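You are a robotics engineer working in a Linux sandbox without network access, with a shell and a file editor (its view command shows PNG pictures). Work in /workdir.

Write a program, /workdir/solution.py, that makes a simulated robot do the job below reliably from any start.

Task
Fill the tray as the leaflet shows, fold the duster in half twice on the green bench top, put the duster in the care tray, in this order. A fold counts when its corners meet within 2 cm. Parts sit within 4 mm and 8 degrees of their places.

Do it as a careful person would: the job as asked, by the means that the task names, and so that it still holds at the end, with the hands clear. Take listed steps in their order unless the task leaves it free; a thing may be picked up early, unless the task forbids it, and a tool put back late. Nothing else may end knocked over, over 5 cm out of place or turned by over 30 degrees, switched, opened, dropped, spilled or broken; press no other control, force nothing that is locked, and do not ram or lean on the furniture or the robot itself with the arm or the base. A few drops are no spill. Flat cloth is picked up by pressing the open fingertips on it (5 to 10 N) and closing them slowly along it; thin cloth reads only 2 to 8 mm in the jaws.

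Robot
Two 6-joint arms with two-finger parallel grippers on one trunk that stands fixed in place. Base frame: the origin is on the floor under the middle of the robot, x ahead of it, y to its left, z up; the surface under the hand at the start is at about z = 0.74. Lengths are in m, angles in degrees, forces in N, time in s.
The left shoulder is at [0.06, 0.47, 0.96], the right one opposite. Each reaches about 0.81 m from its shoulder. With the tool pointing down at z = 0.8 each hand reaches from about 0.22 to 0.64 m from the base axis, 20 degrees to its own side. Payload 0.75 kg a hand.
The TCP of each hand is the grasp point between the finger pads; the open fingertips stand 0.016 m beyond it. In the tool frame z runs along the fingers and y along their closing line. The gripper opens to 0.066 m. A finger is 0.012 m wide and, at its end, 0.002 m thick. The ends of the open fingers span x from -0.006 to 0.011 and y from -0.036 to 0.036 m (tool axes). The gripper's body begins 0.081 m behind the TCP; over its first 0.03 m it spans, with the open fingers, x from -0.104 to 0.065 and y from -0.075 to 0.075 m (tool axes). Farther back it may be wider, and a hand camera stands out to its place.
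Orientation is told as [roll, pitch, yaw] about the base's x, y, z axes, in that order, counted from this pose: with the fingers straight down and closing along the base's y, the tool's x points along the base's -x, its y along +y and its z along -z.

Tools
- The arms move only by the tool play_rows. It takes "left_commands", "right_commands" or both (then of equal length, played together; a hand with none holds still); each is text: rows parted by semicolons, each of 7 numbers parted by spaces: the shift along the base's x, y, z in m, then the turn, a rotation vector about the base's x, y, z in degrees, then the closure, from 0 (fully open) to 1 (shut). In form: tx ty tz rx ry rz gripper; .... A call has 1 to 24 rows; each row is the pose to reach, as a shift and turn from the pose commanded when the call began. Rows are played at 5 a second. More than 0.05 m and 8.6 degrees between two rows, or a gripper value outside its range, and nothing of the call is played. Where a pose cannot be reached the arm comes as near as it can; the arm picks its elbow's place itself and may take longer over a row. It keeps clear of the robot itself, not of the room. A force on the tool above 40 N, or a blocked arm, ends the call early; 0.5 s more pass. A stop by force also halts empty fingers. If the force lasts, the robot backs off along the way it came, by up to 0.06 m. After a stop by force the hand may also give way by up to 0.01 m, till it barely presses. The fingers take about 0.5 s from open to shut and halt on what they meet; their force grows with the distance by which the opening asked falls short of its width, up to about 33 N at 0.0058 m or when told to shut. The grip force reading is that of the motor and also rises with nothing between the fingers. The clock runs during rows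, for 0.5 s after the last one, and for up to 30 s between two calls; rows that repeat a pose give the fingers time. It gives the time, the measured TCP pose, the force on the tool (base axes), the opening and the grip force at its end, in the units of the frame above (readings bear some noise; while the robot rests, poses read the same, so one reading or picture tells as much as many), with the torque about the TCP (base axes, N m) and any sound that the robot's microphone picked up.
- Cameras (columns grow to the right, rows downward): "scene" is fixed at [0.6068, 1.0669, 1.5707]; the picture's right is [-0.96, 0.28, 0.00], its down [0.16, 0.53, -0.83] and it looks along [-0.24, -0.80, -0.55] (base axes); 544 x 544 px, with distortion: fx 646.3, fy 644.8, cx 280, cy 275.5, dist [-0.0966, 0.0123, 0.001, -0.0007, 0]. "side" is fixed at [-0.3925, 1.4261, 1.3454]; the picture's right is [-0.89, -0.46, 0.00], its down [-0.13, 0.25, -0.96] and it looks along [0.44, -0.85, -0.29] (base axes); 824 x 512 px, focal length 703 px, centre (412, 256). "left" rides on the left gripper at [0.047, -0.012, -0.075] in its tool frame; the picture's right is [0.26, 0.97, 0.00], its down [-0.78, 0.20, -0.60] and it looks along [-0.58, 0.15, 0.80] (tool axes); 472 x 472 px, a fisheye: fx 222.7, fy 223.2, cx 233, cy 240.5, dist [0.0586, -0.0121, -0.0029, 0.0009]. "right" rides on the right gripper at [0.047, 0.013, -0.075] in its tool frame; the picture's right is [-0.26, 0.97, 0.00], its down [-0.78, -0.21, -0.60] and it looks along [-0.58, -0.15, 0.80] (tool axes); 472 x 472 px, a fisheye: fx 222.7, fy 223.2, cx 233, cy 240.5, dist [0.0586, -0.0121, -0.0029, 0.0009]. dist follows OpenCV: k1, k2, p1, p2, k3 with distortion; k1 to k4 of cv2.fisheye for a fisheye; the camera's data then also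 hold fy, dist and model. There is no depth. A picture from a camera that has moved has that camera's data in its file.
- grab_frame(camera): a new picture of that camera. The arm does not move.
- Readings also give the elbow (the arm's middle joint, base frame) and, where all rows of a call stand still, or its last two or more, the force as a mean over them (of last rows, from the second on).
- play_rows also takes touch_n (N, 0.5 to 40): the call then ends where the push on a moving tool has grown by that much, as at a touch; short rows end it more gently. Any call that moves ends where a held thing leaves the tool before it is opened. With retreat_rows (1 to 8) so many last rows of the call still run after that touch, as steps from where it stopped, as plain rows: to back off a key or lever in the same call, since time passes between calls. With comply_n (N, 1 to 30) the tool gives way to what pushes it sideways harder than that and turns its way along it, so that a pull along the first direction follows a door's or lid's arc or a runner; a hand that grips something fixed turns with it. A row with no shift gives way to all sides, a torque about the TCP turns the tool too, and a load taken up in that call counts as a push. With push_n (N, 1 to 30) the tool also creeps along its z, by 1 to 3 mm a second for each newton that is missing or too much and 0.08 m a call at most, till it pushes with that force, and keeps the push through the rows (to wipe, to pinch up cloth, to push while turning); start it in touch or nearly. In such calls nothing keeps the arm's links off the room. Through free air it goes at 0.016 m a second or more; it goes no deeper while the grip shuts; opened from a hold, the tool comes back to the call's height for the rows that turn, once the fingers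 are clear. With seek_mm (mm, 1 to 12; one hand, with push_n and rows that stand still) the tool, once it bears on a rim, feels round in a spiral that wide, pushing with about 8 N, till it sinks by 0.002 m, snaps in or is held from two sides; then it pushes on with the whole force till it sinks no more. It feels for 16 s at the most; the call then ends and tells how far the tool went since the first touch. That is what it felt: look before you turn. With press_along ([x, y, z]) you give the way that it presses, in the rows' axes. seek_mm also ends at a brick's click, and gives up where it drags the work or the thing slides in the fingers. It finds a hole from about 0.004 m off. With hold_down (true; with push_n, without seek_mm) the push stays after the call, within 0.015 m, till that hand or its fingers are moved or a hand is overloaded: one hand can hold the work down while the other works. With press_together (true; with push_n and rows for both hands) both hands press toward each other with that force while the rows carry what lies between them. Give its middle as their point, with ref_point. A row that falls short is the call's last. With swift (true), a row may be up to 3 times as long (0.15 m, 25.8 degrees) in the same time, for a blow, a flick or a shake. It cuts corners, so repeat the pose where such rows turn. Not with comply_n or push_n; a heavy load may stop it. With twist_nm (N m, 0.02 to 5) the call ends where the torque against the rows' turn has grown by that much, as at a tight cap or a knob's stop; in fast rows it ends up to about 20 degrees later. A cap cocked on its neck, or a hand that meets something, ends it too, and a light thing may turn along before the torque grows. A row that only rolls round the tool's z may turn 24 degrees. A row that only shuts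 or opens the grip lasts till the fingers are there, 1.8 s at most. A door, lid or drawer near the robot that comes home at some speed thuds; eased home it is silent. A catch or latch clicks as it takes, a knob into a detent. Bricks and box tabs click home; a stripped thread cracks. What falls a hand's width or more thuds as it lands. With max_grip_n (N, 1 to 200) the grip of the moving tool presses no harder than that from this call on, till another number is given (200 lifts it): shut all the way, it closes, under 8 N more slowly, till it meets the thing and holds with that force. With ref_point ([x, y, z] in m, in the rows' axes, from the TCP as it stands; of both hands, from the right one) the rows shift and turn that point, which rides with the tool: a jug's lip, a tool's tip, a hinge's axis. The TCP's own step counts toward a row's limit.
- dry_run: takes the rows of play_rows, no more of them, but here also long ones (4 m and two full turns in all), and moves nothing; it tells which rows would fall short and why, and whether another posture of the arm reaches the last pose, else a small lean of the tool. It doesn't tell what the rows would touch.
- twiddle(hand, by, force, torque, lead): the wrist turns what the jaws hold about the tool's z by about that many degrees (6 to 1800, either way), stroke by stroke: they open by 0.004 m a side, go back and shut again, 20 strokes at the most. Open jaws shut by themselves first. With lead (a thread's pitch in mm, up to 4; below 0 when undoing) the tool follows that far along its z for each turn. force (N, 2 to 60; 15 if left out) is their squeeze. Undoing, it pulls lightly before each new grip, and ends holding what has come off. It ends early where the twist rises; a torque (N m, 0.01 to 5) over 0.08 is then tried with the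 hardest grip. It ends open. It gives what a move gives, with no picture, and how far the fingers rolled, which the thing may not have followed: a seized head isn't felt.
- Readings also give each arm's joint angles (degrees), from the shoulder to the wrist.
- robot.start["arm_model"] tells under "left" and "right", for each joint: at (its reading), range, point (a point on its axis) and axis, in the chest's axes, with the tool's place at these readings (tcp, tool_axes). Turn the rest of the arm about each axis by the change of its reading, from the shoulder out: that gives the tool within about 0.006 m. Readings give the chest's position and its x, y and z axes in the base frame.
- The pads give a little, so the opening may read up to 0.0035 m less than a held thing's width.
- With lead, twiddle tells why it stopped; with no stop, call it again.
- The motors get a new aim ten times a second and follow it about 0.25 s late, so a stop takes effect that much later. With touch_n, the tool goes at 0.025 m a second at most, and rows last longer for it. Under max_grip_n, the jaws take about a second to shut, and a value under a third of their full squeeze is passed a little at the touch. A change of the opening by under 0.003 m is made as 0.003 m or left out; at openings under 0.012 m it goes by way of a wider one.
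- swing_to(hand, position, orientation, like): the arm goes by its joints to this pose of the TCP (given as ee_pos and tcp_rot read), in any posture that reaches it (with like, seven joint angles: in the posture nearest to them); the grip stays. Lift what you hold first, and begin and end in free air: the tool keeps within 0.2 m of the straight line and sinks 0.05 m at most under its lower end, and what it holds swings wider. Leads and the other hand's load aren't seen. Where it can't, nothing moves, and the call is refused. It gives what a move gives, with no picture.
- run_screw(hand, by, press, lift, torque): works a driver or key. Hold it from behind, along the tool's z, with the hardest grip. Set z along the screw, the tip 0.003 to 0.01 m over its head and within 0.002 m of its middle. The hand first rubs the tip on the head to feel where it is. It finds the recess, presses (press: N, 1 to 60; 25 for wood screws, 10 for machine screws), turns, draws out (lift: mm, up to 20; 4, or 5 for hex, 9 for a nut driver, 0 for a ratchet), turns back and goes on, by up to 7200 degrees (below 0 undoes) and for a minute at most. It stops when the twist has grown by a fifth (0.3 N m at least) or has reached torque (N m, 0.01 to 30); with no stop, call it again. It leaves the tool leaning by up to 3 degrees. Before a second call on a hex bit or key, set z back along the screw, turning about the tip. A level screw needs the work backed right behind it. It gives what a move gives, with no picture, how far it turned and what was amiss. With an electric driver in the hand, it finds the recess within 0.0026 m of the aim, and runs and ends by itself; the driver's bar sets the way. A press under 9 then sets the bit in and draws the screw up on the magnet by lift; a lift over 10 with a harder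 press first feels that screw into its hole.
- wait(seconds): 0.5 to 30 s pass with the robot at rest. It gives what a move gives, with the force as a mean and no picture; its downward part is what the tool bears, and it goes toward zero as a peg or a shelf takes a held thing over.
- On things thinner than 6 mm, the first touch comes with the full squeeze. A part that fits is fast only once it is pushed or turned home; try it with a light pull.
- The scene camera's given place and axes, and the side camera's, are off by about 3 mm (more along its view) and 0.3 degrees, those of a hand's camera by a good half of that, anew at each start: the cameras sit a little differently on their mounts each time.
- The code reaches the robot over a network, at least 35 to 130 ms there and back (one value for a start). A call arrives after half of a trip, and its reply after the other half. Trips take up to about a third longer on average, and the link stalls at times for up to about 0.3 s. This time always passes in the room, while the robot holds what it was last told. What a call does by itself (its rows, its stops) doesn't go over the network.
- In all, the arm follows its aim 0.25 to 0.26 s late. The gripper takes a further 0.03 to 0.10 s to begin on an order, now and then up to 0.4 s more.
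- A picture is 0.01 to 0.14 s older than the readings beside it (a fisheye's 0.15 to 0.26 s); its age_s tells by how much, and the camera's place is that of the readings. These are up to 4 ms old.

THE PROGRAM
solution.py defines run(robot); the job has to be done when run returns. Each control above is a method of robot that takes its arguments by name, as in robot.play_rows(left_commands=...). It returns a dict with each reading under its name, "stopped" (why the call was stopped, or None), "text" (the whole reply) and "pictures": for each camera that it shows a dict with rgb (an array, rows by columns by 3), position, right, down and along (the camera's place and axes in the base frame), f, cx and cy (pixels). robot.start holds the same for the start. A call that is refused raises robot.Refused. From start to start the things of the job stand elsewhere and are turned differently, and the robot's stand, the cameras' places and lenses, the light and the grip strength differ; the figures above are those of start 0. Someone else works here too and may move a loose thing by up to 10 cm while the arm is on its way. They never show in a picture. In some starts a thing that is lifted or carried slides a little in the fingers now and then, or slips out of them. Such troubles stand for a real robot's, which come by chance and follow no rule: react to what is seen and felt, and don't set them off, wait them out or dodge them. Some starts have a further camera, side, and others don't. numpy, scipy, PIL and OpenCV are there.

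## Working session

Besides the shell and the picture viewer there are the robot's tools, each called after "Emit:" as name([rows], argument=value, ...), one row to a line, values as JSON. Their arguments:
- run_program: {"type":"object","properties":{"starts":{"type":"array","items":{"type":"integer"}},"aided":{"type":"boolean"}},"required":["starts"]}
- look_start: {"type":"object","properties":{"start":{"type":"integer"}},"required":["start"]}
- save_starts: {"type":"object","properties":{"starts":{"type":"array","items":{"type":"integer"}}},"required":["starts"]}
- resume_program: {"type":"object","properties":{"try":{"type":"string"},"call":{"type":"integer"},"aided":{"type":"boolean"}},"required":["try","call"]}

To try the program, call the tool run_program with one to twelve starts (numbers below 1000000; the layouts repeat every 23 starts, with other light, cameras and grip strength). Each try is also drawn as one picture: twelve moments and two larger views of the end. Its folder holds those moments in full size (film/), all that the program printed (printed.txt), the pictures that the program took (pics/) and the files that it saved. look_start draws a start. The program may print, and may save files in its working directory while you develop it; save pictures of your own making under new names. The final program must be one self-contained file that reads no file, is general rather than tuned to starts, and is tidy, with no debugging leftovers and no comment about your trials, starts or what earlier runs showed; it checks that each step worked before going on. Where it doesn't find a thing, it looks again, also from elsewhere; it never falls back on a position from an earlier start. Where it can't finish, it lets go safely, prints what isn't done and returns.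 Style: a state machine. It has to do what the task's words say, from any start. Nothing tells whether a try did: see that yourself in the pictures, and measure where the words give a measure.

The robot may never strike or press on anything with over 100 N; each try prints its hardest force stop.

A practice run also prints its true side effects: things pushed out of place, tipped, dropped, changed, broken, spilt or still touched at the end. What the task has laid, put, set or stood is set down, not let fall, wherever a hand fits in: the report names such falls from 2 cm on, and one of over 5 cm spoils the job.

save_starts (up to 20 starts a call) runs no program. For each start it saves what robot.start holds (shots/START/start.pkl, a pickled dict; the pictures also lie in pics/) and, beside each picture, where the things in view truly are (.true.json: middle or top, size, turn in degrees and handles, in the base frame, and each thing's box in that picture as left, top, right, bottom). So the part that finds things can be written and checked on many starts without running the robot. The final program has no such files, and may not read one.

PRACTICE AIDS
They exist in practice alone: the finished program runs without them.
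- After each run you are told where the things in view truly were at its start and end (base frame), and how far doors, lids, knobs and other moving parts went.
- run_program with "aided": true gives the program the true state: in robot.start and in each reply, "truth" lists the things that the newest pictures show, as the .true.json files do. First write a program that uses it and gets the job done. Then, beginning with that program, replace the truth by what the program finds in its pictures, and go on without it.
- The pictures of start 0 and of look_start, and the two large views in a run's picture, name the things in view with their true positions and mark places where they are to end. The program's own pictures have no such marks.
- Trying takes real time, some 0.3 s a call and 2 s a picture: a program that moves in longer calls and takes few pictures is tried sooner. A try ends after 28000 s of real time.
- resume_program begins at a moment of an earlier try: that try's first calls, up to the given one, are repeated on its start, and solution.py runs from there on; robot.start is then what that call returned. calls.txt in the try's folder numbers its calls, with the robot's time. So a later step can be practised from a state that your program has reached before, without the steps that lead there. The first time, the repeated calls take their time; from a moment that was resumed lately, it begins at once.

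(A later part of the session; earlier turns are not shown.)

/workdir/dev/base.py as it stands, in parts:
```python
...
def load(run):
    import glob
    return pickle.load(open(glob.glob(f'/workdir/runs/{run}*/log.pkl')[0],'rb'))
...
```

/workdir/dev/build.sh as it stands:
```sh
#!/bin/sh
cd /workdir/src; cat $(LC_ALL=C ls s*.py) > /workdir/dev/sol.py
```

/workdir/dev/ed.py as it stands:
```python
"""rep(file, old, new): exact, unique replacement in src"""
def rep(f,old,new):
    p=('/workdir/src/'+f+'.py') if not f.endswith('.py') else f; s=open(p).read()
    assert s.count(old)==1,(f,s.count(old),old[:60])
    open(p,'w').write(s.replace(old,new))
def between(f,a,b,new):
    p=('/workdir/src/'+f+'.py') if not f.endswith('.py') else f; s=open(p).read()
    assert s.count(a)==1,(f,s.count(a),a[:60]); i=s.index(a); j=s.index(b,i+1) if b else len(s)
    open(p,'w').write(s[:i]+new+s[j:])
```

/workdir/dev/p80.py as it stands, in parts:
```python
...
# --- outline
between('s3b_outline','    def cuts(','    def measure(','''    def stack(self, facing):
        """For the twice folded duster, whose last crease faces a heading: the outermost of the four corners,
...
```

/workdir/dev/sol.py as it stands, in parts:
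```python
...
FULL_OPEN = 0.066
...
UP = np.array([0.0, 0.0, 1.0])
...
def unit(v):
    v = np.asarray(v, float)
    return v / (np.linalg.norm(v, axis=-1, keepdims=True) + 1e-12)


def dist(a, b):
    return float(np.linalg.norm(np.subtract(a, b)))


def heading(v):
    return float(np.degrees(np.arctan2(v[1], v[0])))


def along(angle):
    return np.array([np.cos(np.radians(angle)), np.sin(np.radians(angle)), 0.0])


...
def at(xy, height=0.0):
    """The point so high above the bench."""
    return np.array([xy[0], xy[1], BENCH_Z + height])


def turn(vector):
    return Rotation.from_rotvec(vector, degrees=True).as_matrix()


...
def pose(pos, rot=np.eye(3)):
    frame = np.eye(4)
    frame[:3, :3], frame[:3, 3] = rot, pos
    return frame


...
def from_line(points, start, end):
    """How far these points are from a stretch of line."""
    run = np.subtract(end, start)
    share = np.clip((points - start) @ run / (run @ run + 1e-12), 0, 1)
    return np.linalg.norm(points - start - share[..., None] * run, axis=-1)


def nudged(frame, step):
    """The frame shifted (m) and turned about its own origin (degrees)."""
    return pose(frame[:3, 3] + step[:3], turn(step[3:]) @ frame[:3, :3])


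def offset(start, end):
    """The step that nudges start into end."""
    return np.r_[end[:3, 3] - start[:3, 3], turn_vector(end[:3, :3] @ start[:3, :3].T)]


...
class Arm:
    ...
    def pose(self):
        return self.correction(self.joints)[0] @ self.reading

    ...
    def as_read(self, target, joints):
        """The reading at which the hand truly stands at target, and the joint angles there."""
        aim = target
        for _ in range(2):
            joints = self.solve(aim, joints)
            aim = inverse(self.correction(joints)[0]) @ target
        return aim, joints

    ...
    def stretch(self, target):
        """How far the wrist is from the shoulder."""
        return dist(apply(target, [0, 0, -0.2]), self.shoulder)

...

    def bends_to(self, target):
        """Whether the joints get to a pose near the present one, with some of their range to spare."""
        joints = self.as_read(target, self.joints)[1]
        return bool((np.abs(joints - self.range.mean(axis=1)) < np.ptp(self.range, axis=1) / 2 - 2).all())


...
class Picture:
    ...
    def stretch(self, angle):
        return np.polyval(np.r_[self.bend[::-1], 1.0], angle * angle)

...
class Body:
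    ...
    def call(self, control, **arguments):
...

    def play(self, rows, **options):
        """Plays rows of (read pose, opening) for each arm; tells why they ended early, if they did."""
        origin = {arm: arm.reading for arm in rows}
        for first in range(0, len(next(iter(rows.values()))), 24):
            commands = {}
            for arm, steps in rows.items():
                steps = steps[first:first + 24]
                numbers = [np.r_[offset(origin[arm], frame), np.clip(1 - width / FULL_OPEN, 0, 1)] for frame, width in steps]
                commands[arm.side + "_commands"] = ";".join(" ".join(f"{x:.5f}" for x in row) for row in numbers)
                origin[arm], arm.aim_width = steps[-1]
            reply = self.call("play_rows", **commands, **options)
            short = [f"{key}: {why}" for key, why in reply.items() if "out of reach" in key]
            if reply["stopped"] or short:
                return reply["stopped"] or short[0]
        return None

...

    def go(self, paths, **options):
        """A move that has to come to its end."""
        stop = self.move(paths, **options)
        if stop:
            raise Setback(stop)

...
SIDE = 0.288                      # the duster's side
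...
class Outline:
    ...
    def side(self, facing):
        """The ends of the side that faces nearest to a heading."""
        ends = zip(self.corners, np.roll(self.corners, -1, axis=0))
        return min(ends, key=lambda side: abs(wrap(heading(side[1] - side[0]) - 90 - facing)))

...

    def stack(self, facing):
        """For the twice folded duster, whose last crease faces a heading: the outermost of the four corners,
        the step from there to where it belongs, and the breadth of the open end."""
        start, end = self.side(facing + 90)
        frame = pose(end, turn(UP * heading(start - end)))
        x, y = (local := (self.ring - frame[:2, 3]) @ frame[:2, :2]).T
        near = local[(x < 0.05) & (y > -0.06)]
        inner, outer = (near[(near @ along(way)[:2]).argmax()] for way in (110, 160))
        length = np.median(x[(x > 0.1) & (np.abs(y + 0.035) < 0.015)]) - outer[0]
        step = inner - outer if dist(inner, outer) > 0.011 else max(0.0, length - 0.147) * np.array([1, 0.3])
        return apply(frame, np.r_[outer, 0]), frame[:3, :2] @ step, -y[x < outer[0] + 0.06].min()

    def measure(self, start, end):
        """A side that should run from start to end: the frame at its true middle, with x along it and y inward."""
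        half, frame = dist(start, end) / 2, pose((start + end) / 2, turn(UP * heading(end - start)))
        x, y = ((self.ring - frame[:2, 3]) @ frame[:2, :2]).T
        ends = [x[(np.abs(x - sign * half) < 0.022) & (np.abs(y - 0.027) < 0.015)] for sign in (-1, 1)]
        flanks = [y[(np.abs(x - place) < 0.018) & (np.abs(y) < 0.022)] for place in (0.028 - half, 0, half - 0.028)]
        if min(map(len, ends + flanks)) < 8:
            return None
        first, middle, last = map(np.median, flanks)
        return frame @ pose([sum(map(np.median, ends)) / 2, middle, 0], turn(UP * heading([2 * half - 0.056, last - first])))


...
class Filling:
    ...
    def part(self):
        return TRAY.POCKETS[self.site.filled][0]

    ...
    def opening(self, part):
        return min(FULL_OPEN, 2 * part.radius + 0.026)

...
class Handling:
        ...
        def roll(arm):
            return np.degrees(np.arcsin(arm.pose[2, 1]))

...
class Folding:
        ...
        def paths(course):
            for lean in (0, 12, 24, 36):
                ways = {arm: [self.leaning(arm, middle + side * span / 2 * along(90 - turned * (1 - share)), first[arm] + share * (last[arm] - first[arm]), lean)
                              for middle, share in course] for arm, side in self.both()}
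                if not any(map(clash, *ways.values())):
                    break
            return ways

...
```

View /workdir/dev/a.png

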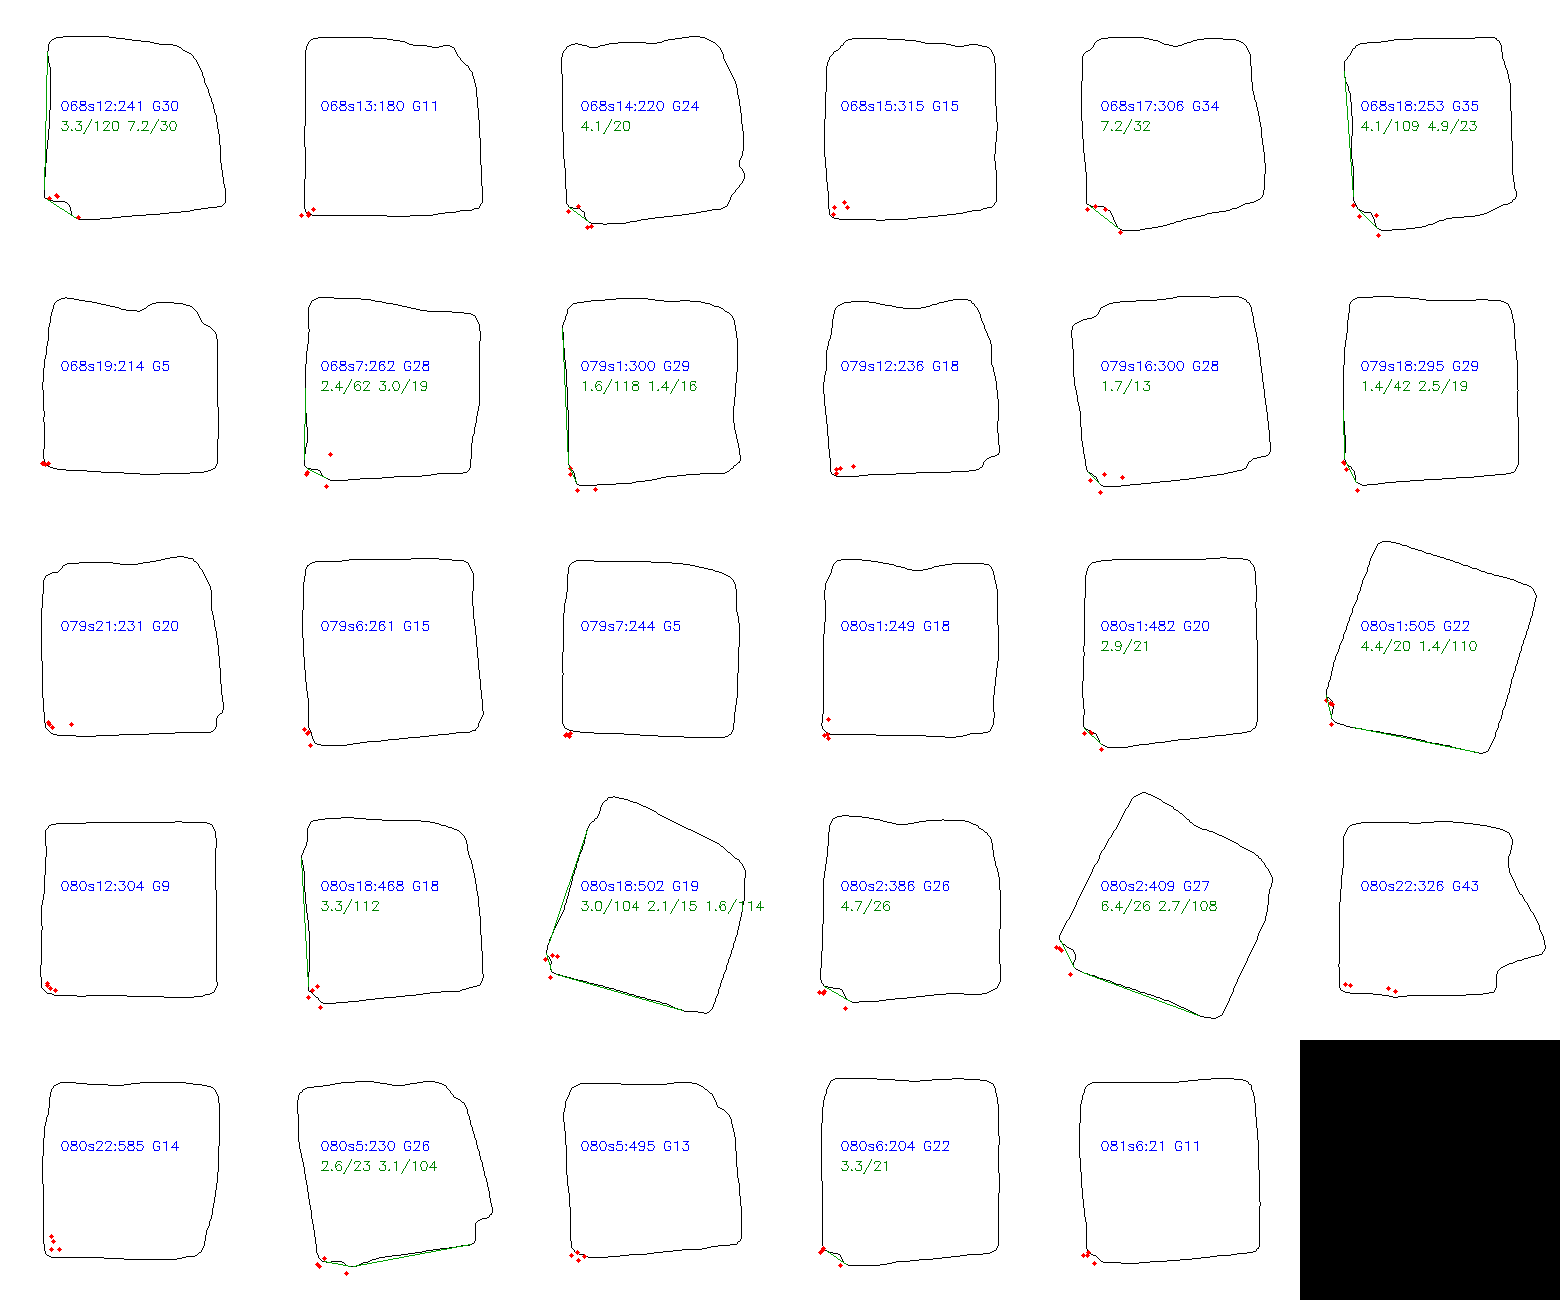

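```bash
cd /workdir/dev; cat > p84.py <<'E'
from ed import *
# --- stack check
between('s3b_outline','    def stack(','    def measure(','''    def notches(self):
        """The ends of the stretches where the outline falls back behind its convex hull."""
        hull = np.sort(cv2.convexHull(self.ring.astype(np.float32), returnPoints=False)[:, 0])
        parts = [np.roll(self.ring, -a, axis=0)[:(b - a) % len(self.ring) + 1] for a, b in zip(hull, np.roll(hull, -1))]
        return [(at(part[0]), at(part[-1])) for part in parts if from_line(part, part[0], part[-1]).max() > 0.0012]

    def gape(self, facing):
        """How far apart the corners of the twice folded duster are, whose last crease faces a heading.

        A corner out of place leaves a notch beside the others, blunts their tip, or makes the stack too long or too broad."""
        start, corner = self.side(facing + 90)
        frame = pose(corner, turn(UP * heading(start - corner)))
        x, y = (local := (self.ring - frame[:2, 3]) @ frame[:2, :2]).T
        near, far = local[(x < 0.05) & (y > -0.06)], x[(x > 0.1) & (np.abs(y + 0.035) < 0.015)]
        if not len(near) or not len(far):
            return np.inf
        inner, outer = (near[(near @ along(way)[:2]).argmax()] for way in (110, 160))
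        notches = [dist(a, b) + 0.008 for a, b in self.notches() if max(dist(a, corner), dist(b, corner)) < 0.045]
        return max([1.6 * dist(inner, outer), np.median(far) - outer[0] - SIDE / 2 + 0.003, -y[x < outer[0] + 0.06].min() - SIDE / 2 + 0.003] + notches)

''')
# --- no overstretching
rep('s1_core','''    def bends_to(self''','''    def eased(self, target):
        """The pose, leaning outward if need be: a nearly straight arm goes astray."""
        axis = unit(np.cross(target[:3, 2], target[:3, 3] - self.shoulder))
        poses = (nudged(target, np.r_[0, 0, 0, lean * axis]) for lean in np.arange(0, 40, 0.5))
        return next((frame for frame in poses if self.stretch(frame) < self.LONGEST + 0.007), target)

    def bends_to(self''')
between('s2_body','    def play(self','    def go(self','''    def play(self, paths, step=0.048, swing=8.3, rest=0, **options):
        """Takes each arm through its (read pose, opening) pairs, all in step; tells why they ended early, if they did."""
        legs = {arm: [(arm.reading, arm.aim_width)] + [(arm.eased(frame), width) for frame, width in path] for arm, path in paths.items()}
        rows = {arm: [] for arm in paths}
        for i in range(len(next(iter(paths.values())))):
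            steps = {arm: offset(legs[arm][i][0], legs[arm][i + 1][0]) for arm in paths}
            count = int(max(max(dist(s[:3], 0) / step, dist(s[3:], 0) / swing) for s in steps.values())) + 1
            for arm in paths:
                (frame, width), last_width = legs[arm][i], legs[arm][i + 1][1]
                rows[arm] += [(nudged(frame, share * steps[arm]), width + share * (last_width - width)) for share in np.arange(1, count + 1) / count]
        return self.send({arm: steps + steps[-1:] * rest for arm, steps in rows.items()}, options)

    def send(self, rows, options):
        origin = {arm: arm.reading for arm in rows}
        for first in range(0, len(next(iter(rows.values()))), 24):
            commands = {}
            for arm, steps in rows.items():
                steps = steps[first:first + 24]
                numbers = [np.r_[offset(origin[arm], frame), np.clip(1 - width / FULL_OPEN, 0, 1)] for frame, width in steps]
                commands[arm.side + "_commands"] = ";".join(" ".join(f"{x:.5f}" for x in row) for row in numbers)
                origin[arm], arm.aim_width = steps[-1]
            reply = self.call("play_rows", **commands, **options)
            short = [f"{key}: {why}" for key, why in reply.items() if "out of reach" in key]
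            if reply["stopped"] or short:
                return reply["stopped"] or short[0]
        return None

    def move(self, paths, step=0.04, swing=8.0, **options):
        """Takes each arm through its waypoints. A waypoint is a pose, or a pose and an opening."""
        legs = {arm: [] for arm in paths}
        for arm, waypoints in paths.items():
            joints, width = arm.joints, arm.aim_width
            for waypoint in waypoints:
                target, width = waypoint if isinstance(waypoint, tuple) else (waypoint, width)
                frame, joints = arm.as_read(target, joints)
                legs[arm].append((frame, width))
        return self.play(legs, step, swing, **options)

''')
E
python p84.py; ./build.sh; cat > t53.py <<'E'
from t42 import *
S=pickle.load(open('stacks.pkl','rb'))
for n,o,o1,c in sorted(S,key=lambda s:np.linalg.norm(s[3][:,None]-s[3],axis=2).max()):
    G=np.linalg.norm(c[:,None]-c,axis=2).max(); m=c.mean(0)
    fa=min(range(-90,90,5),key=lambda f:dist(o.side(f+90)[1],m)+abs(f)*1e-5)
    print(n,'G %.0f'%(G*1e3),'gape %.0f %.0f'%(o.gape(fa)*1e3,o1.gape(fa)*1e3),fa)
E
python t53.py | column -c 200; grep -n "body.play\|\.play(" ../src/*.py
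```

```text
../src/s2_body.py:407:        return self.play(legs, step, swing, **options)
../src/s2_body.py:417:        return self.play({arm: [(nudged(arm.reading, np.r_[step, 0, 0, 0][:6]), arm.aim_width) for step in rows]
../src/s2_body.py:421:        return self.play({arm: [(arm.reading, width)] * (1 + rest) for arm, width in widths.items()}, **options)
../src/s4b_handling.py:67:            if not self.body.play(rows, push_n=push, press_along=DOWN):bash: column: command not found
Exception ignored on flushing sys.stdout:
BrokenPipeError: [Errno 32] Broken pipe
```

```bash
cd /workdir/dev; python t53.py | paste - - - 
```

```text
079s7:244 G 5 gape 12 15 0	068s19:214 G 5 gape 11 9 0	080s12:304 G 9 gape 15 17 0
080s5:529 G 11 gape 19 19 0	068s13:180 G 11 gape 14 13 0	081s6:21 G 11 gape 25 28 0
080s5:506 G 11 gape 22 22 0	080s5:542 G 12 gape 22 22 0	080s5:518 G 12 gape 19 19 0
080s5:553 G 12 gape 22 19 0	080s5:495 G 13 gape 22 25 0	080s22:585 G 14 gape 10 17 0
068s15:315 G 15 gape 15 15 0	079s6:261 G 15 gape 17 17 0	080s1:262 G 18 gape 9 19 0
080s1:249 G 18 gape 15 20 0	080s18:480 G 18 gape 28 28 0	079s12:236 G 18 gape 10 16 0
080s18:468 G 18 gape 28 28 0	080s18:491 G 18 gape 28 27 0	080s18:513 G 18 gape 33 30 0
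080s1:493 G 19 gape 35 38 0	080s18:525 G 19 gape 34 33 0	080s18:502 G 19 gape 30 30 0
079s21:231 G 20 gape 16 18 0	080s1:482 G 20 gape 39 42 0	080s6:215 G 20 gape 38 41 0
080s6:226 G 21 gape 38 41 0	080s1:505 G 22 gape 41 41 0	080s6:237 G 22 gape 38 41 0
080s6:204 G 22 gape 42 45 0	081s6:2 G 22 gape 45 45 0	080s1:538 G 22 gape 39 39 0
080s1:516 G 22 gape 42 42 0	080s1:527 G 23 gape 38 41 0	079s21:245 G 23 gape 11 14 0
068s14:220 G 24 gape 44 44 0	080s6:249 G 25 gape 44 44 0	080s6:260 G 25 gape 44 43 0
080s2:386 G 26 gape 50 50 0	080s2:397 G 26 gape 48 45 0	080s5:230 G 26 gape 31 29 0
080s5:245 G 26 gape 32 31 0	079s21:272 G 27 gape 28 28 0	080s2:409 G 27 gape 51 51 0
079s16:300 G 28 gape 31 30 0	068s7:262 G 28 gape 36 36 0	079s21:299 G 29 gape 28 28 0
079s18:295 G 29 gape 40 37 0	080s2:420 G 29 gape 51 51 0	079s1:300 G 29 gape 31 24 0
080s2:431 G 30 gape 54 54 -5	068s12:241 G 30 gape 54 53 0	068s17:306 G 34 gape 64 61 0
068s18:253 G 35 gape 56 52 0	080s22:326 G 43 gape 38 45 0	
```

```bash
cd /workdir; cat src/s1b_shapes.py; sed -n 128,185p src/s2_body.py
```

```text
# ---------------------------------------------------------------- what things look like

# A tone is log(R/G), log(B/G) and log(G), counted from the bench's. A surface's hues lie between two ends,
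# its brightness within a range.
COLOURS = {
    "bench": (-0.06, -0.02, 0.05, 0.0, -0.9, 0.25),
    "cloth": (0.27, -0.3, 0.36, -0.85, -0.9, 0.35),
    "lid": (0.25, 0.08, 0.35, -1.4, -0.7, 0.35),
    "brass": (0.25, 0.05, 0.28, -0.55, -1.1, 0.35),
    "mirror": (0.05, -0.22, 0.12, -0.52, -0.8, -0.2),
    "cork": (0.3, -0.1, 0.46, -0.28, -0.7, 0.3),
    "bevel": (0.3, -0.12, 0.46, -0.28, -0.9, 0.3),
    "flank": (0.2, -0.18, 0.48, -0.3, -1.2, 0.1),
    "paper": (0.2, 0.0, 0.64, -0.12, -1.45, -0.2),
    "wax": (0.23, 0.0, 0.34, -0.27, -0.5, 0.35),
    "blue": (-0.02, 0.22, -0.23, 0.45, -1.3, -0.3),
    "amber": (0.33, -0.19, 0.68, -0.5, -1.25, -0.5),
    "label": (0.07, -0.08, 0.22, 0.0, -0.55, 0.25),
    "glass": (-0.04, -0.07, 0.25, -0.14, -1.45, -0.4),
    "cap": (0.07, 0.0, 0.22, 0.09, -1.5, 0.1),
    "black": (0.12, 0.02, 0.24, 0.1, -1.8, -0.6),
    "wood": (0.29, 0.0, 0.42, -0.27, -0.6, 0.35),
}
COLOUR = {name: index for index, name in enumerate(COLOURS)}
COLOUR_TABLE = np.array(list(COLOURS.values()), np.float32).T
ANY = -1


def likeness(tones, colour):
    """From 0 to 1: how well these tones fit a surface (an index, or an array of them)."""
    red, blue, last_red, last_blue, low, high = COLOUR_TABLE[:, colour]
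    span_red, span_blue, red, blue = last_red - red, last_blue - blue, tones[..., 0] - red, tones[..., 1] - blue
    share = np.clip((red * span_red + blue * span_blue) / (span_red ** 2 + span_blue ** 2), 0, 1)
    miss = (red - share * span_red) ** 2 + (blue - share * span_blue) ** 2
    return 1 / (1 + (miss / 0.1 ** 2 + (tones[..., 2] - np.clip(tones[..., 2], low, high)) ** 2 / 0.3 ** 2) ** 2)


class Edges:
    """Points on a thing's edges: each with its tangent, a direction across, and the surfaces before and after."""

    def __init__(self, pieces):
        columns = [[np.broadcast_to(c, np.shape(piece[0])[:2 if i < 3 else 1]) for i, c in enumerate(piece)] for piece in pieces]
        self.points, self.tangents, self.across, self.before, self.after = (np.concatenate(c) for c in zip(*columns))

    def only(self, keep):
        return Edges([(self.points[keep], self.tangents[keep], self.across[keep], self.before[keep], self.after[keep])])

    def moved(self, frame):
        rot = frame[:3, :3].T
        return Edges([(apply(frame, self.points), self.tangents @ rot, self.across @ rot, self.before, self.after)])


def straight(start, end, across, before, after, count):
    share = (np.arange(count)[:, None] + 0.5) / count
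    return np.add(start, share * np.subtract(end, start)), unit(np.subtract(end, start)), np.array(across, float), before, after


def circle(count):
    angle = (np.arange(count) + 0.5) * 2 * np.pi / count
    return np.stack([np.cos(angle), np.sin(angle), 0 * angle], axis=1)


class Round:
    """A turned part. Its profile runs from the foot up, in mm: height, radius and the surface from there on."""

    def __init__(self, name, profile, key, grip, least=0.45):
        self.name = name
        self.z, self.r = np.array([[0, 0]] + [ring[:2] for ring in profile] + [[profile[-1][0], 0]]).T / 1000
        self.colours = [COLOUR[ring[2]] for ring in profile[:1] + profile]
        self.height, self.radius = self.z[-1], self.r.max()
        self.key_colour, self.key_height = COLOUR[key[0]], key[1]
        self.least = least        # the lowest rating that counts as a find
        self.grip = grip          # the TCP's height over the foot when the part is held

    def hull(self):
        return np.concatenate([circle(16) * r + UP * z for z, r in zip(self.z, self.r)])

    def edges(self, eye):
        radial = circle(40)
        tangent = np.cross(UP, radial)
        rise, flare = np.diff(self.z), np.diff(self.r)
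        normals = unit(radial * rise[:, None, None] - UP * flare[:, None, None])
        rings = radial * self.r[:, None, None] + UP * self.z[:, None, None]
        facing = ((eye - rings[:-1]) * normals).sum(-1)
        pieces = []
        for i in range(1, len(self.z) - 1):
            lower, upper = facing[i - 1] > 0, facing[i] > 0
            rim = lower != upper
            colours = np.where(lower, self.colours[i - 1], self.colours[i])
            pieces.append((rings[i, rim], tangent[rim], unit(normals[i - 1] + normals[i])[rim], colours[rim], ANY))
            if self.colours[i - 1] != self.colours[i]:
                paint = (facing[i - 1] > 0.1 * dist(eye, 0)) & (facing[i] > 0.1 * dist(eye, 0))
                pieces.append((rings[i, paint], tangent[paint], unit(rings[i + 1] - rings[i])[paint],
                               self.colours[i - 1], self.colours[i]))
            for j in np.flatnonzero(upper != np.roll(upper, 1)):
                share = facing[i, j] / (facing[i, j] - facing[i, j - 1])
                ends = rings[i:i + 2, j] * (1 - share) + rings[i:i + 2, j - 1] * share
                length = dist(np.cross(ends[1] - ends[0], unit(eye)), 0)
                pieces.append(straight(*ends, normals[i, j], self.colours[i], ANY, int(length / 0.002)))
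        edges = Edges(pieces)
        way = edges.points[:, None] + unit(eye - edges.points)[:, None] * np.arange(0.002, 0.08, 0.003)[:, None]
        inside = np.hypot(way[..., 0], way[..., 1]) < np.interp(way[..., 2], self.z[1:-1], self.r[1:-1], 0, 0) - 0.0003
        return edges.only(~inside.any(axis=1))


TIN = Round("wax tin", [(0, 26.2, "mirror"), (30.4, 26.4, "brass"), (31, 25.8, "brass"), (31, 23.1, "lid")], ("lid", 0.031), 0.029)
BOTTLE = Round("oil bottle", [(0, 16.7, "glass"), (17.8, 17.1, "label"), (49, 17, "amber"), (56.1, 16.4, "amber"),
                              (70.8, 10.2, "cap"), (84, 10.1, "cap")], ("amber", 0.060), 0.046)
CORK = Round("cork block", [(0, 22.1, "paper"), (4.7, 22.1, "flank"), (30.5, 22, "bevel"), (34, 19, "cork")], ("cork", 0.030), 0.030, 0.6)
STICK = Round("filler stick", [(0, 8, "blue"), (37.7, 7.8, "wax"), (46, 7.4, "wax"), (52, 3.6, "wax")], ("blue", 0.020), 0.040)
PARTS = (TIN, BOTTLE, CORK, STICK)


class Sunk:
    """A part as it shows when it stands in its pocket."""

    def __init__(self, part):
        self.part = part

    def edges(self, eye):
        edges = self.part.edges(eye)
        return edges.only(edges.points[:, 2] > Tray.DEPTH + 0.001)


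class Tray:
    """The care tray, about the middle of its underside; the insert lies at its +x end."""

    name = "care tray"
    HALF = np.array([0.152, 0.116])
    HEIGHT, WALL, FLOOR = 0.0287, 0.0056, 0.004
    INSERT_FROM, INSERT_TOP, DEPTH = 0.072, 0.016, 0.012
    # The leaflet's steps in their order: the part, its pocket's place and radius, and the yaw at which the fingers have room there.
    POCKETS = [(TIN, (0.109, 0.0748), 0.028, -45), (BOTTLE, (0.109, 0.0137), 0.018, 0), (CORK, (0.109, -0.0423), 0.023, 45),
               (STICK, (0.128, -0.0903), 0.009, 0), (STICK, (0.09, -0.0903), 0.009, 0)]

    def seat(self, step):
        _, place, _, yaw = self.POCKETS[step]
        return pose([*place, self.FLOOR], turn(UP * yaw))

    def edges(self, eye):
        wood, black, bench = COLOUR["wood"], COLOUR["black"], COLOUR["bench"]
        inner = self.HALF - self.WALL
        pieces = []
        for axis, sign in ((0, 1), (0, -1), (1, 1), (1, -1)):
            out, run = sign * np.eye(3)[axis], np.eye(3)[1 - axis]
            middle = out * self.HALF[axis] + UP * (self.HEIGHT if eye @ out < self.HALF[axis] else 0)
            pieces.append(straight(middle - run * inner[1 - axis], middle + run * inner[1 - axis], out, wood, bench, 48))
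            if (axis, sign) != (0, -1):
                middle = out * inner[axis] + UP * (self.INSERT_TOP if eye @ out < inner[axis] else self.HEIGHT)
                first = self.INSERT_FROM + 0.004 if axis else -inner[1]
                pieces.append(straight(middle + run * first, middle + run * inner[1 - axis], out, black, wood, 16 if axis else 36))
        front = np.array([self.INSERT_FROM, 0, self.FLOOR if eye[0] < self.INSERT_FROM else self.INSERT_TOP])
        pieces.append(straight(front - [0, inner[1], 0], front + [0, inner[1], 0], [-1, 0, 0], black, wood, 36))
        for _, place, radius, _ in self.POCKETS:
            radial = circle(int(radius * 1500))
            for level, other, sign in ((self.INSERT_TOP, self.FLOOR, 1), (self.FLOOR, self.INSERT_TOP, -1)):
                points = radial * radius + [*place, level]
                behind = points + (eye - points) * (other - level) / (eye[2] - level)
                seen = np.linalg.norm(behind[:, :2] - place, axis=1) < radius - 0.0005
                pieces.append((points[seen], np.cross(UP, radial)[seen], -radial[seen], black, wood))
        return Edges(pieces)


class BenchEdge:
    """The bench top's edge toward the robot; it runs along y."""

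    name = "bench"

    def edges(self, eye):
        return Edges([straight([0, -0.6, 0], [0, 0.5, 0], [-1, 0, 0], COLOUR["bench"], ANY, 110)])


class Fingers:
    """The fingers at an opening, in the tool's frame."""

    WEDGE = np.array([[-2, 0, 16.4], [9, 0, 16.4], [7.6, 4, 16.8], [36, 0, -59], [-10, 1, -59], [23.3, 35, -59], [-10, 35, -59]]) / 1000
    KNUCKLE = np.array([[x, y, z] for x, z in ((-0.02, -0.05), (0.019, -0.036), (0.032, -0.05), (0.034, -0.068), (-0.02, -0.08))
                        for y in (0.003, 0.038)])

    def __init__(self, width):
        self.width = width

    def both(self, points):
        return [(points + [0, self.width / 2, 0]) * [1, side, 1] for side in (1, -1)]

    def bulk(self):
        """Points all over the fingers and the underside of the gripper's body."""
        share = np.linspace(0, 1, 9)[:, None, None, None]
        wedge = (self.WEDGE[:3, None] * (1 - share) + self.WEDGE[3:] * share).reshape(-1, 3)
        body = [[x, y, -0.081] for x in np.linspace(-0.104, 0.065, 8) for y in np.linspace(-0.075, 0.075, 7)]
        return np.vstack(self.both(np.vstack([wedge, self.KNUCKLE])) + [body])

    def edges(self, eye):
        pieces = []
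        for wedge, side in zip(self.both(self.WEDGE), (1, -1)):
            for start, end, share, across in ((0, 4, 0.35, [-1, -side, 0]), (2, 5, 0.3, [1, side, 0]), (0, 1, 1, [0, -side, 1])):
                last = wedge[start] + share * (wedge[end] - wedge[start])
                pieces.append(straight(wedge[start], last, across, COLOUR["black"], ANY, 6 if share == 1 else 16))
        return Edges(pieces)


TRAY, BENCH = Tray(), BenchEdge()
        return pixels + shift[:, None] * normal, normal, score[rows[:, 0], best] > 3.5

    def fit(self, shape, guess, spread, reaches=(4, 3, 2), mask=None):
        """Lays the shape's edges on the picture's. spread: how far off the guess may be, in its own axes."""
        mask = self.open if mask is None else mask
        frame, spread = guess, np.array(spread, float)
        prior = np.kron(np.eye(2), guess[:3, :3].T) / spread[:, None]
        for reach in reaches:
            edges = shape.edges(apply(inverse(frame), self.pos))
            edges = edges.only(sample(mask, self.pixels(apply(frame, edges.points))) > 0)
            if len(edges.points) < 10:
                break
            targets, normals, there = self.match(edges.moved(frame), reach, mask)
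            if there.sum() < 8:
                break
            own, targets, normals = edges.points[there], targets[there], normals[there]
            for _ in range(3):
                points = apply(frame, own)
                moved = self.pixels(points + 1e-5 * np.vstack([np.zeros(3), np.eye(3)])[:, None])
                miss = ((targets - moved[0]) * normals).sum(axis=1)
                slope = ((moved[1:] - moved[0]) * normals).sum(axis=2).T / 1e-5
                slope = np.hstack([slope, np.radians(np.cross(points - frame[:3, 3], slope))])
                weight = 1 / np.sqrt(1 + (3 * miss / reach) ** 2) / (0.12 * np.sqrt(len(miss)))
                step = np.linalg.lstsq(np.vstack([slope * weight[:, None], prior]),
                                       np.r_[miss * weight, prior @ offset(frame, guess)], rcond=None)[0]
                frame, miss = nudged(frame, step), miss - slope @ step
        else:
            basis, root = np.linalg.qr(slope * weight[:, None])
            found = int((np.abs(miss) < 1.0).sum())
            return Fit(shape, frame, root, basis.T @ (miss * weight), found, found / len(there))
        return Fit(shape, guess, np.zeros((6, 6)), np.zeros(6), 0, 0.0)

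    def camera_shift(self):
        """How far the camera sits off its stated place, as the open fingers show it; None if they don't."""
        fit = self.fit(Fingers(self.width), self.hand, [0.003] * 3 + [0.01] * 3, (10, 6, 3, 2), self.whole)
        return self.arm.camera_shift - apply(inverse(self.hand), fit.pos) if fit.good(0.75) else None

    def rate(self, shape, frame, shifts, margin):
        """How well the colours on both sides of its edges suit the shape at each of these shifts."""
        edges = shape.edges(apply(inverse(frame), self.pos)).moved(frame)
        edges = edges.only(slice(None, None, len(edges.points) // 60 + 1))
        across = unit(np.cross(edges.tangents, edges.points - self.pos))
        across *= margin * np.sign((across * edges.across).sum(axis=1))[:, None]
        first, second = (self.pixels(edges.points + side * across + shifts[:, None]) for side in (-1, 1))
        before, after = sample(self.tones, first), sample(self.tones, second)
        beyond = np.maximum(likeness(after, COLOUR["bench"]) * (shape is not BENCH), 0.5 - 0.5 * likeness(after, edges.before))
        suits = likeness(before, edges.before) * np.where(edges.after == ANY, beyond, likeness(after, edges.after))
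        clear = (sample(self.open, first) > 0) & (sample(self.open, second) > 0)
        return (suits * clear).sum(axis=1) / (0.75 * clear.sum(axis=1) + 0.25 * len(across))

    def fit_part(self, part, guess, slack):
        fit = self.fit(part, guess, slack)
        fit.rate = self.rate(part, fit.frame, np.zeros((1, 3)), max(0.0015, 2 * dist(fit.pos, self.pos) / self.focal[0]))[0]
        return fit

    def search(self, part, stances, where, slack):
        """All parts of a kind that the picture shows, best first.
```

```bash
cd /workdir/runs; grep -l "stick slipped\|tin slipped\|bottle slipped\|block slipped" */log.txt */printed.txt 2>/dev/null; for f in $(grep -l "stick slipped\|tin slipped\|bottle slipped\|block slipped" */log.txt); do echo $f; grep -B9 -A6 -m1 "slipped" $f | cut -c1-200; done; grep -h SETBACK 01[0-3]*/log.txt 067*/log.txt 068*/log.txt | cut -d' ' -f4- | cut -c1-60 | sort | uniq -c
```

```text
      2 left hand out of reach, approached as far as the arm can: ro
      2 right hand out of reach, approached as far as the arm can: r
      1 stopped in row 13 (left hand): the held thing left the tool;
      1 stopped in row 15 (left hand): the held thing left the tool;
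      1 stopped in row 5 (left hand): the held thing left the tool; 
      1 stopped in row 5 (right hand): the held thing left the tool;
      1 stopped in row 6 (left hand): the held thing left the tool; 
      1 stopped in row 7 (right hand): the held thing left the tool;
     12 the cork block did not go into its pocket
      3 the duster slipped out of the fingers
      1 the filler stick did not go into its pocket
     15 the filler stick was not found
     11 the fingers missed the duster
    271 the tray or the bench's edge was not found
      1 the wax tin did not go into its pocket
```

```bash
cd /workdir/runs; for f in $(grep -l "held thing left" 00*/log.txt 01[0-3]*/log.txt 067*/log.txt); do echo "== $f"; grep -B7 -A7 -m1 "SETBACK.*held thing left" $f | cut -c1-170; done 2>/dev/null | head -120; grep -l "stick did not go\|tin did not go\|block did not go" 0*/log.txt
```

```text
== 011_start0/log.txt
262 420 INSERT
265 424    see_load [ 0.5  0.7 40.4 -0.2 -0.9 -0.1]
268 432    come_down [-0.1  0.7 -0.2 -0.   0.   0.2]
269 432    see_load [ 1.   0.6 39.9 -0.2 -0.7 -0.1]
271 434    see_load [ 0.8  0.6 40.8 -0.2 -1.4 -0.1]
271 434 INSERT
272 436      stop stopped in row 7 (right hand): the held thing left the tool; the commanded pose is now the measured one
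272 436 SETBACK stopped in row 7 (right hand): the held thing left the tool; the commanded pose is now the measured one
275 440 CHOOSE
275 440 SEARCH
297 471 SETBACK the filler stick was not found
300 473 CHOOSE
300 473 SEARCH
322 504 SETBACK the filler stick was not found
325 506 CHOOSE
== 012_start7/log.txt
213 324 CHOOSE
215 327    choose filler stick left [383.3 505.4] yaw 6 lean 15 False
215 327 PICK
220 333    come_down [ 0.2  0.6 -0.1 -0.2 -0.1  0.6]
225 339    see_load [  2.8  -0.2  39.3   0.5 -15.3  -0.1]
225 339 RELAY
226 342      stop stopped in row 13 (left hand): the held thing left the tool; the commanded pose is now the measured one
226 342 SETBACK stopped in row 13 (left hand): the held thing left the tool; the commanded pose is now the measured one
230 347 CHOOSE
230 347 SEARCH
251 377 SETBACK the filler stick was not found
254 379 CHOOSE
254 379 SEARCH
276 411 SETBACK the filler stick was not found
279 413 CHOOSE
== 067_start0/log.txt
78 113 CHOOSE
80 115    choose wax tin left [341.6803 371.9686] yaw -19 lean 15 False
80 115 PICK
85 122    come_down [ 1.9364  0.7211  0.444  -0.1003 -0.1854  0.4986]
90 127    see_load [  2.4892  -0.3798  28.6639   0.2002 -15.05    -0.8856]
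90 127 RELAY
91 129      stop stopped in row 5 (left hand): the held thing left the tool; the commanded pose is now the measured one
91 129 SETBACK stopped in row 5 (left hand): the held thing left the tool; the commanded pose is now the measured one
95 133 CHOOSE
96 133    choose wax tin left [333.0503 374.237 ] yaw -19 lean 15 False
96 133 PICK
101 139    come_down [ 0.3274  0.4333  1.0672 -0.1674  0.3593  0.4194]
106 144    see_load [ -0.4747  -0.2318  27.3496   0.3654 -13.7637   0.104 ]
106 144 RELAY
108 148    see_load [ -0.6721  -0.1314  27.1604   0.4504 -14.5262   0.0961]
== 067_start1/log.txt
272 415 CHOOSE
274 418    choose cork block left [507.9716 487.0935] yaw 2 lean 15 False
274 418 PICK
280 428    come_down [-1.172  -0.57   -0.5201  0.0478  0.1276  0.0188]
285 433    see_load [  3.6977  -0.2793  31.0257  -0.033  -14.9524  -0.0894]
285 433 RELAY
286 437      stop stopped in row 15 (left hand): the held thing left the tool; the commanded pose is now the measured one
286 437 SETBACK stopped in row 15 (left hand): the held thing left the tool; the commanded pose is now the measured one
290 442 CHOOSE
291 442    choose cork block left [444.2423 190.5171] yaw -96 lean 15 False
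291 442 PICK
297 452    come_down [-0.5087 -1.3301  1.0389  0.2508 -0.0295 -0.2034]
302 458    see_load [  1.8763  -0.4557  31.9424   0.0458 -15.1322  -0.2451]
302 458 RELAY
304 461    see_load [  1.3326  -0.3904  32.2808  -0.1537 -15.3068  -0.2185]
== 067_start10/log.txt
== 067_start3/log.txt
== 067_start8/log.txt
== 067_start9/log.txt
011_start10/log.txt
012_start12/log.txt
012_start20/log.txt
```

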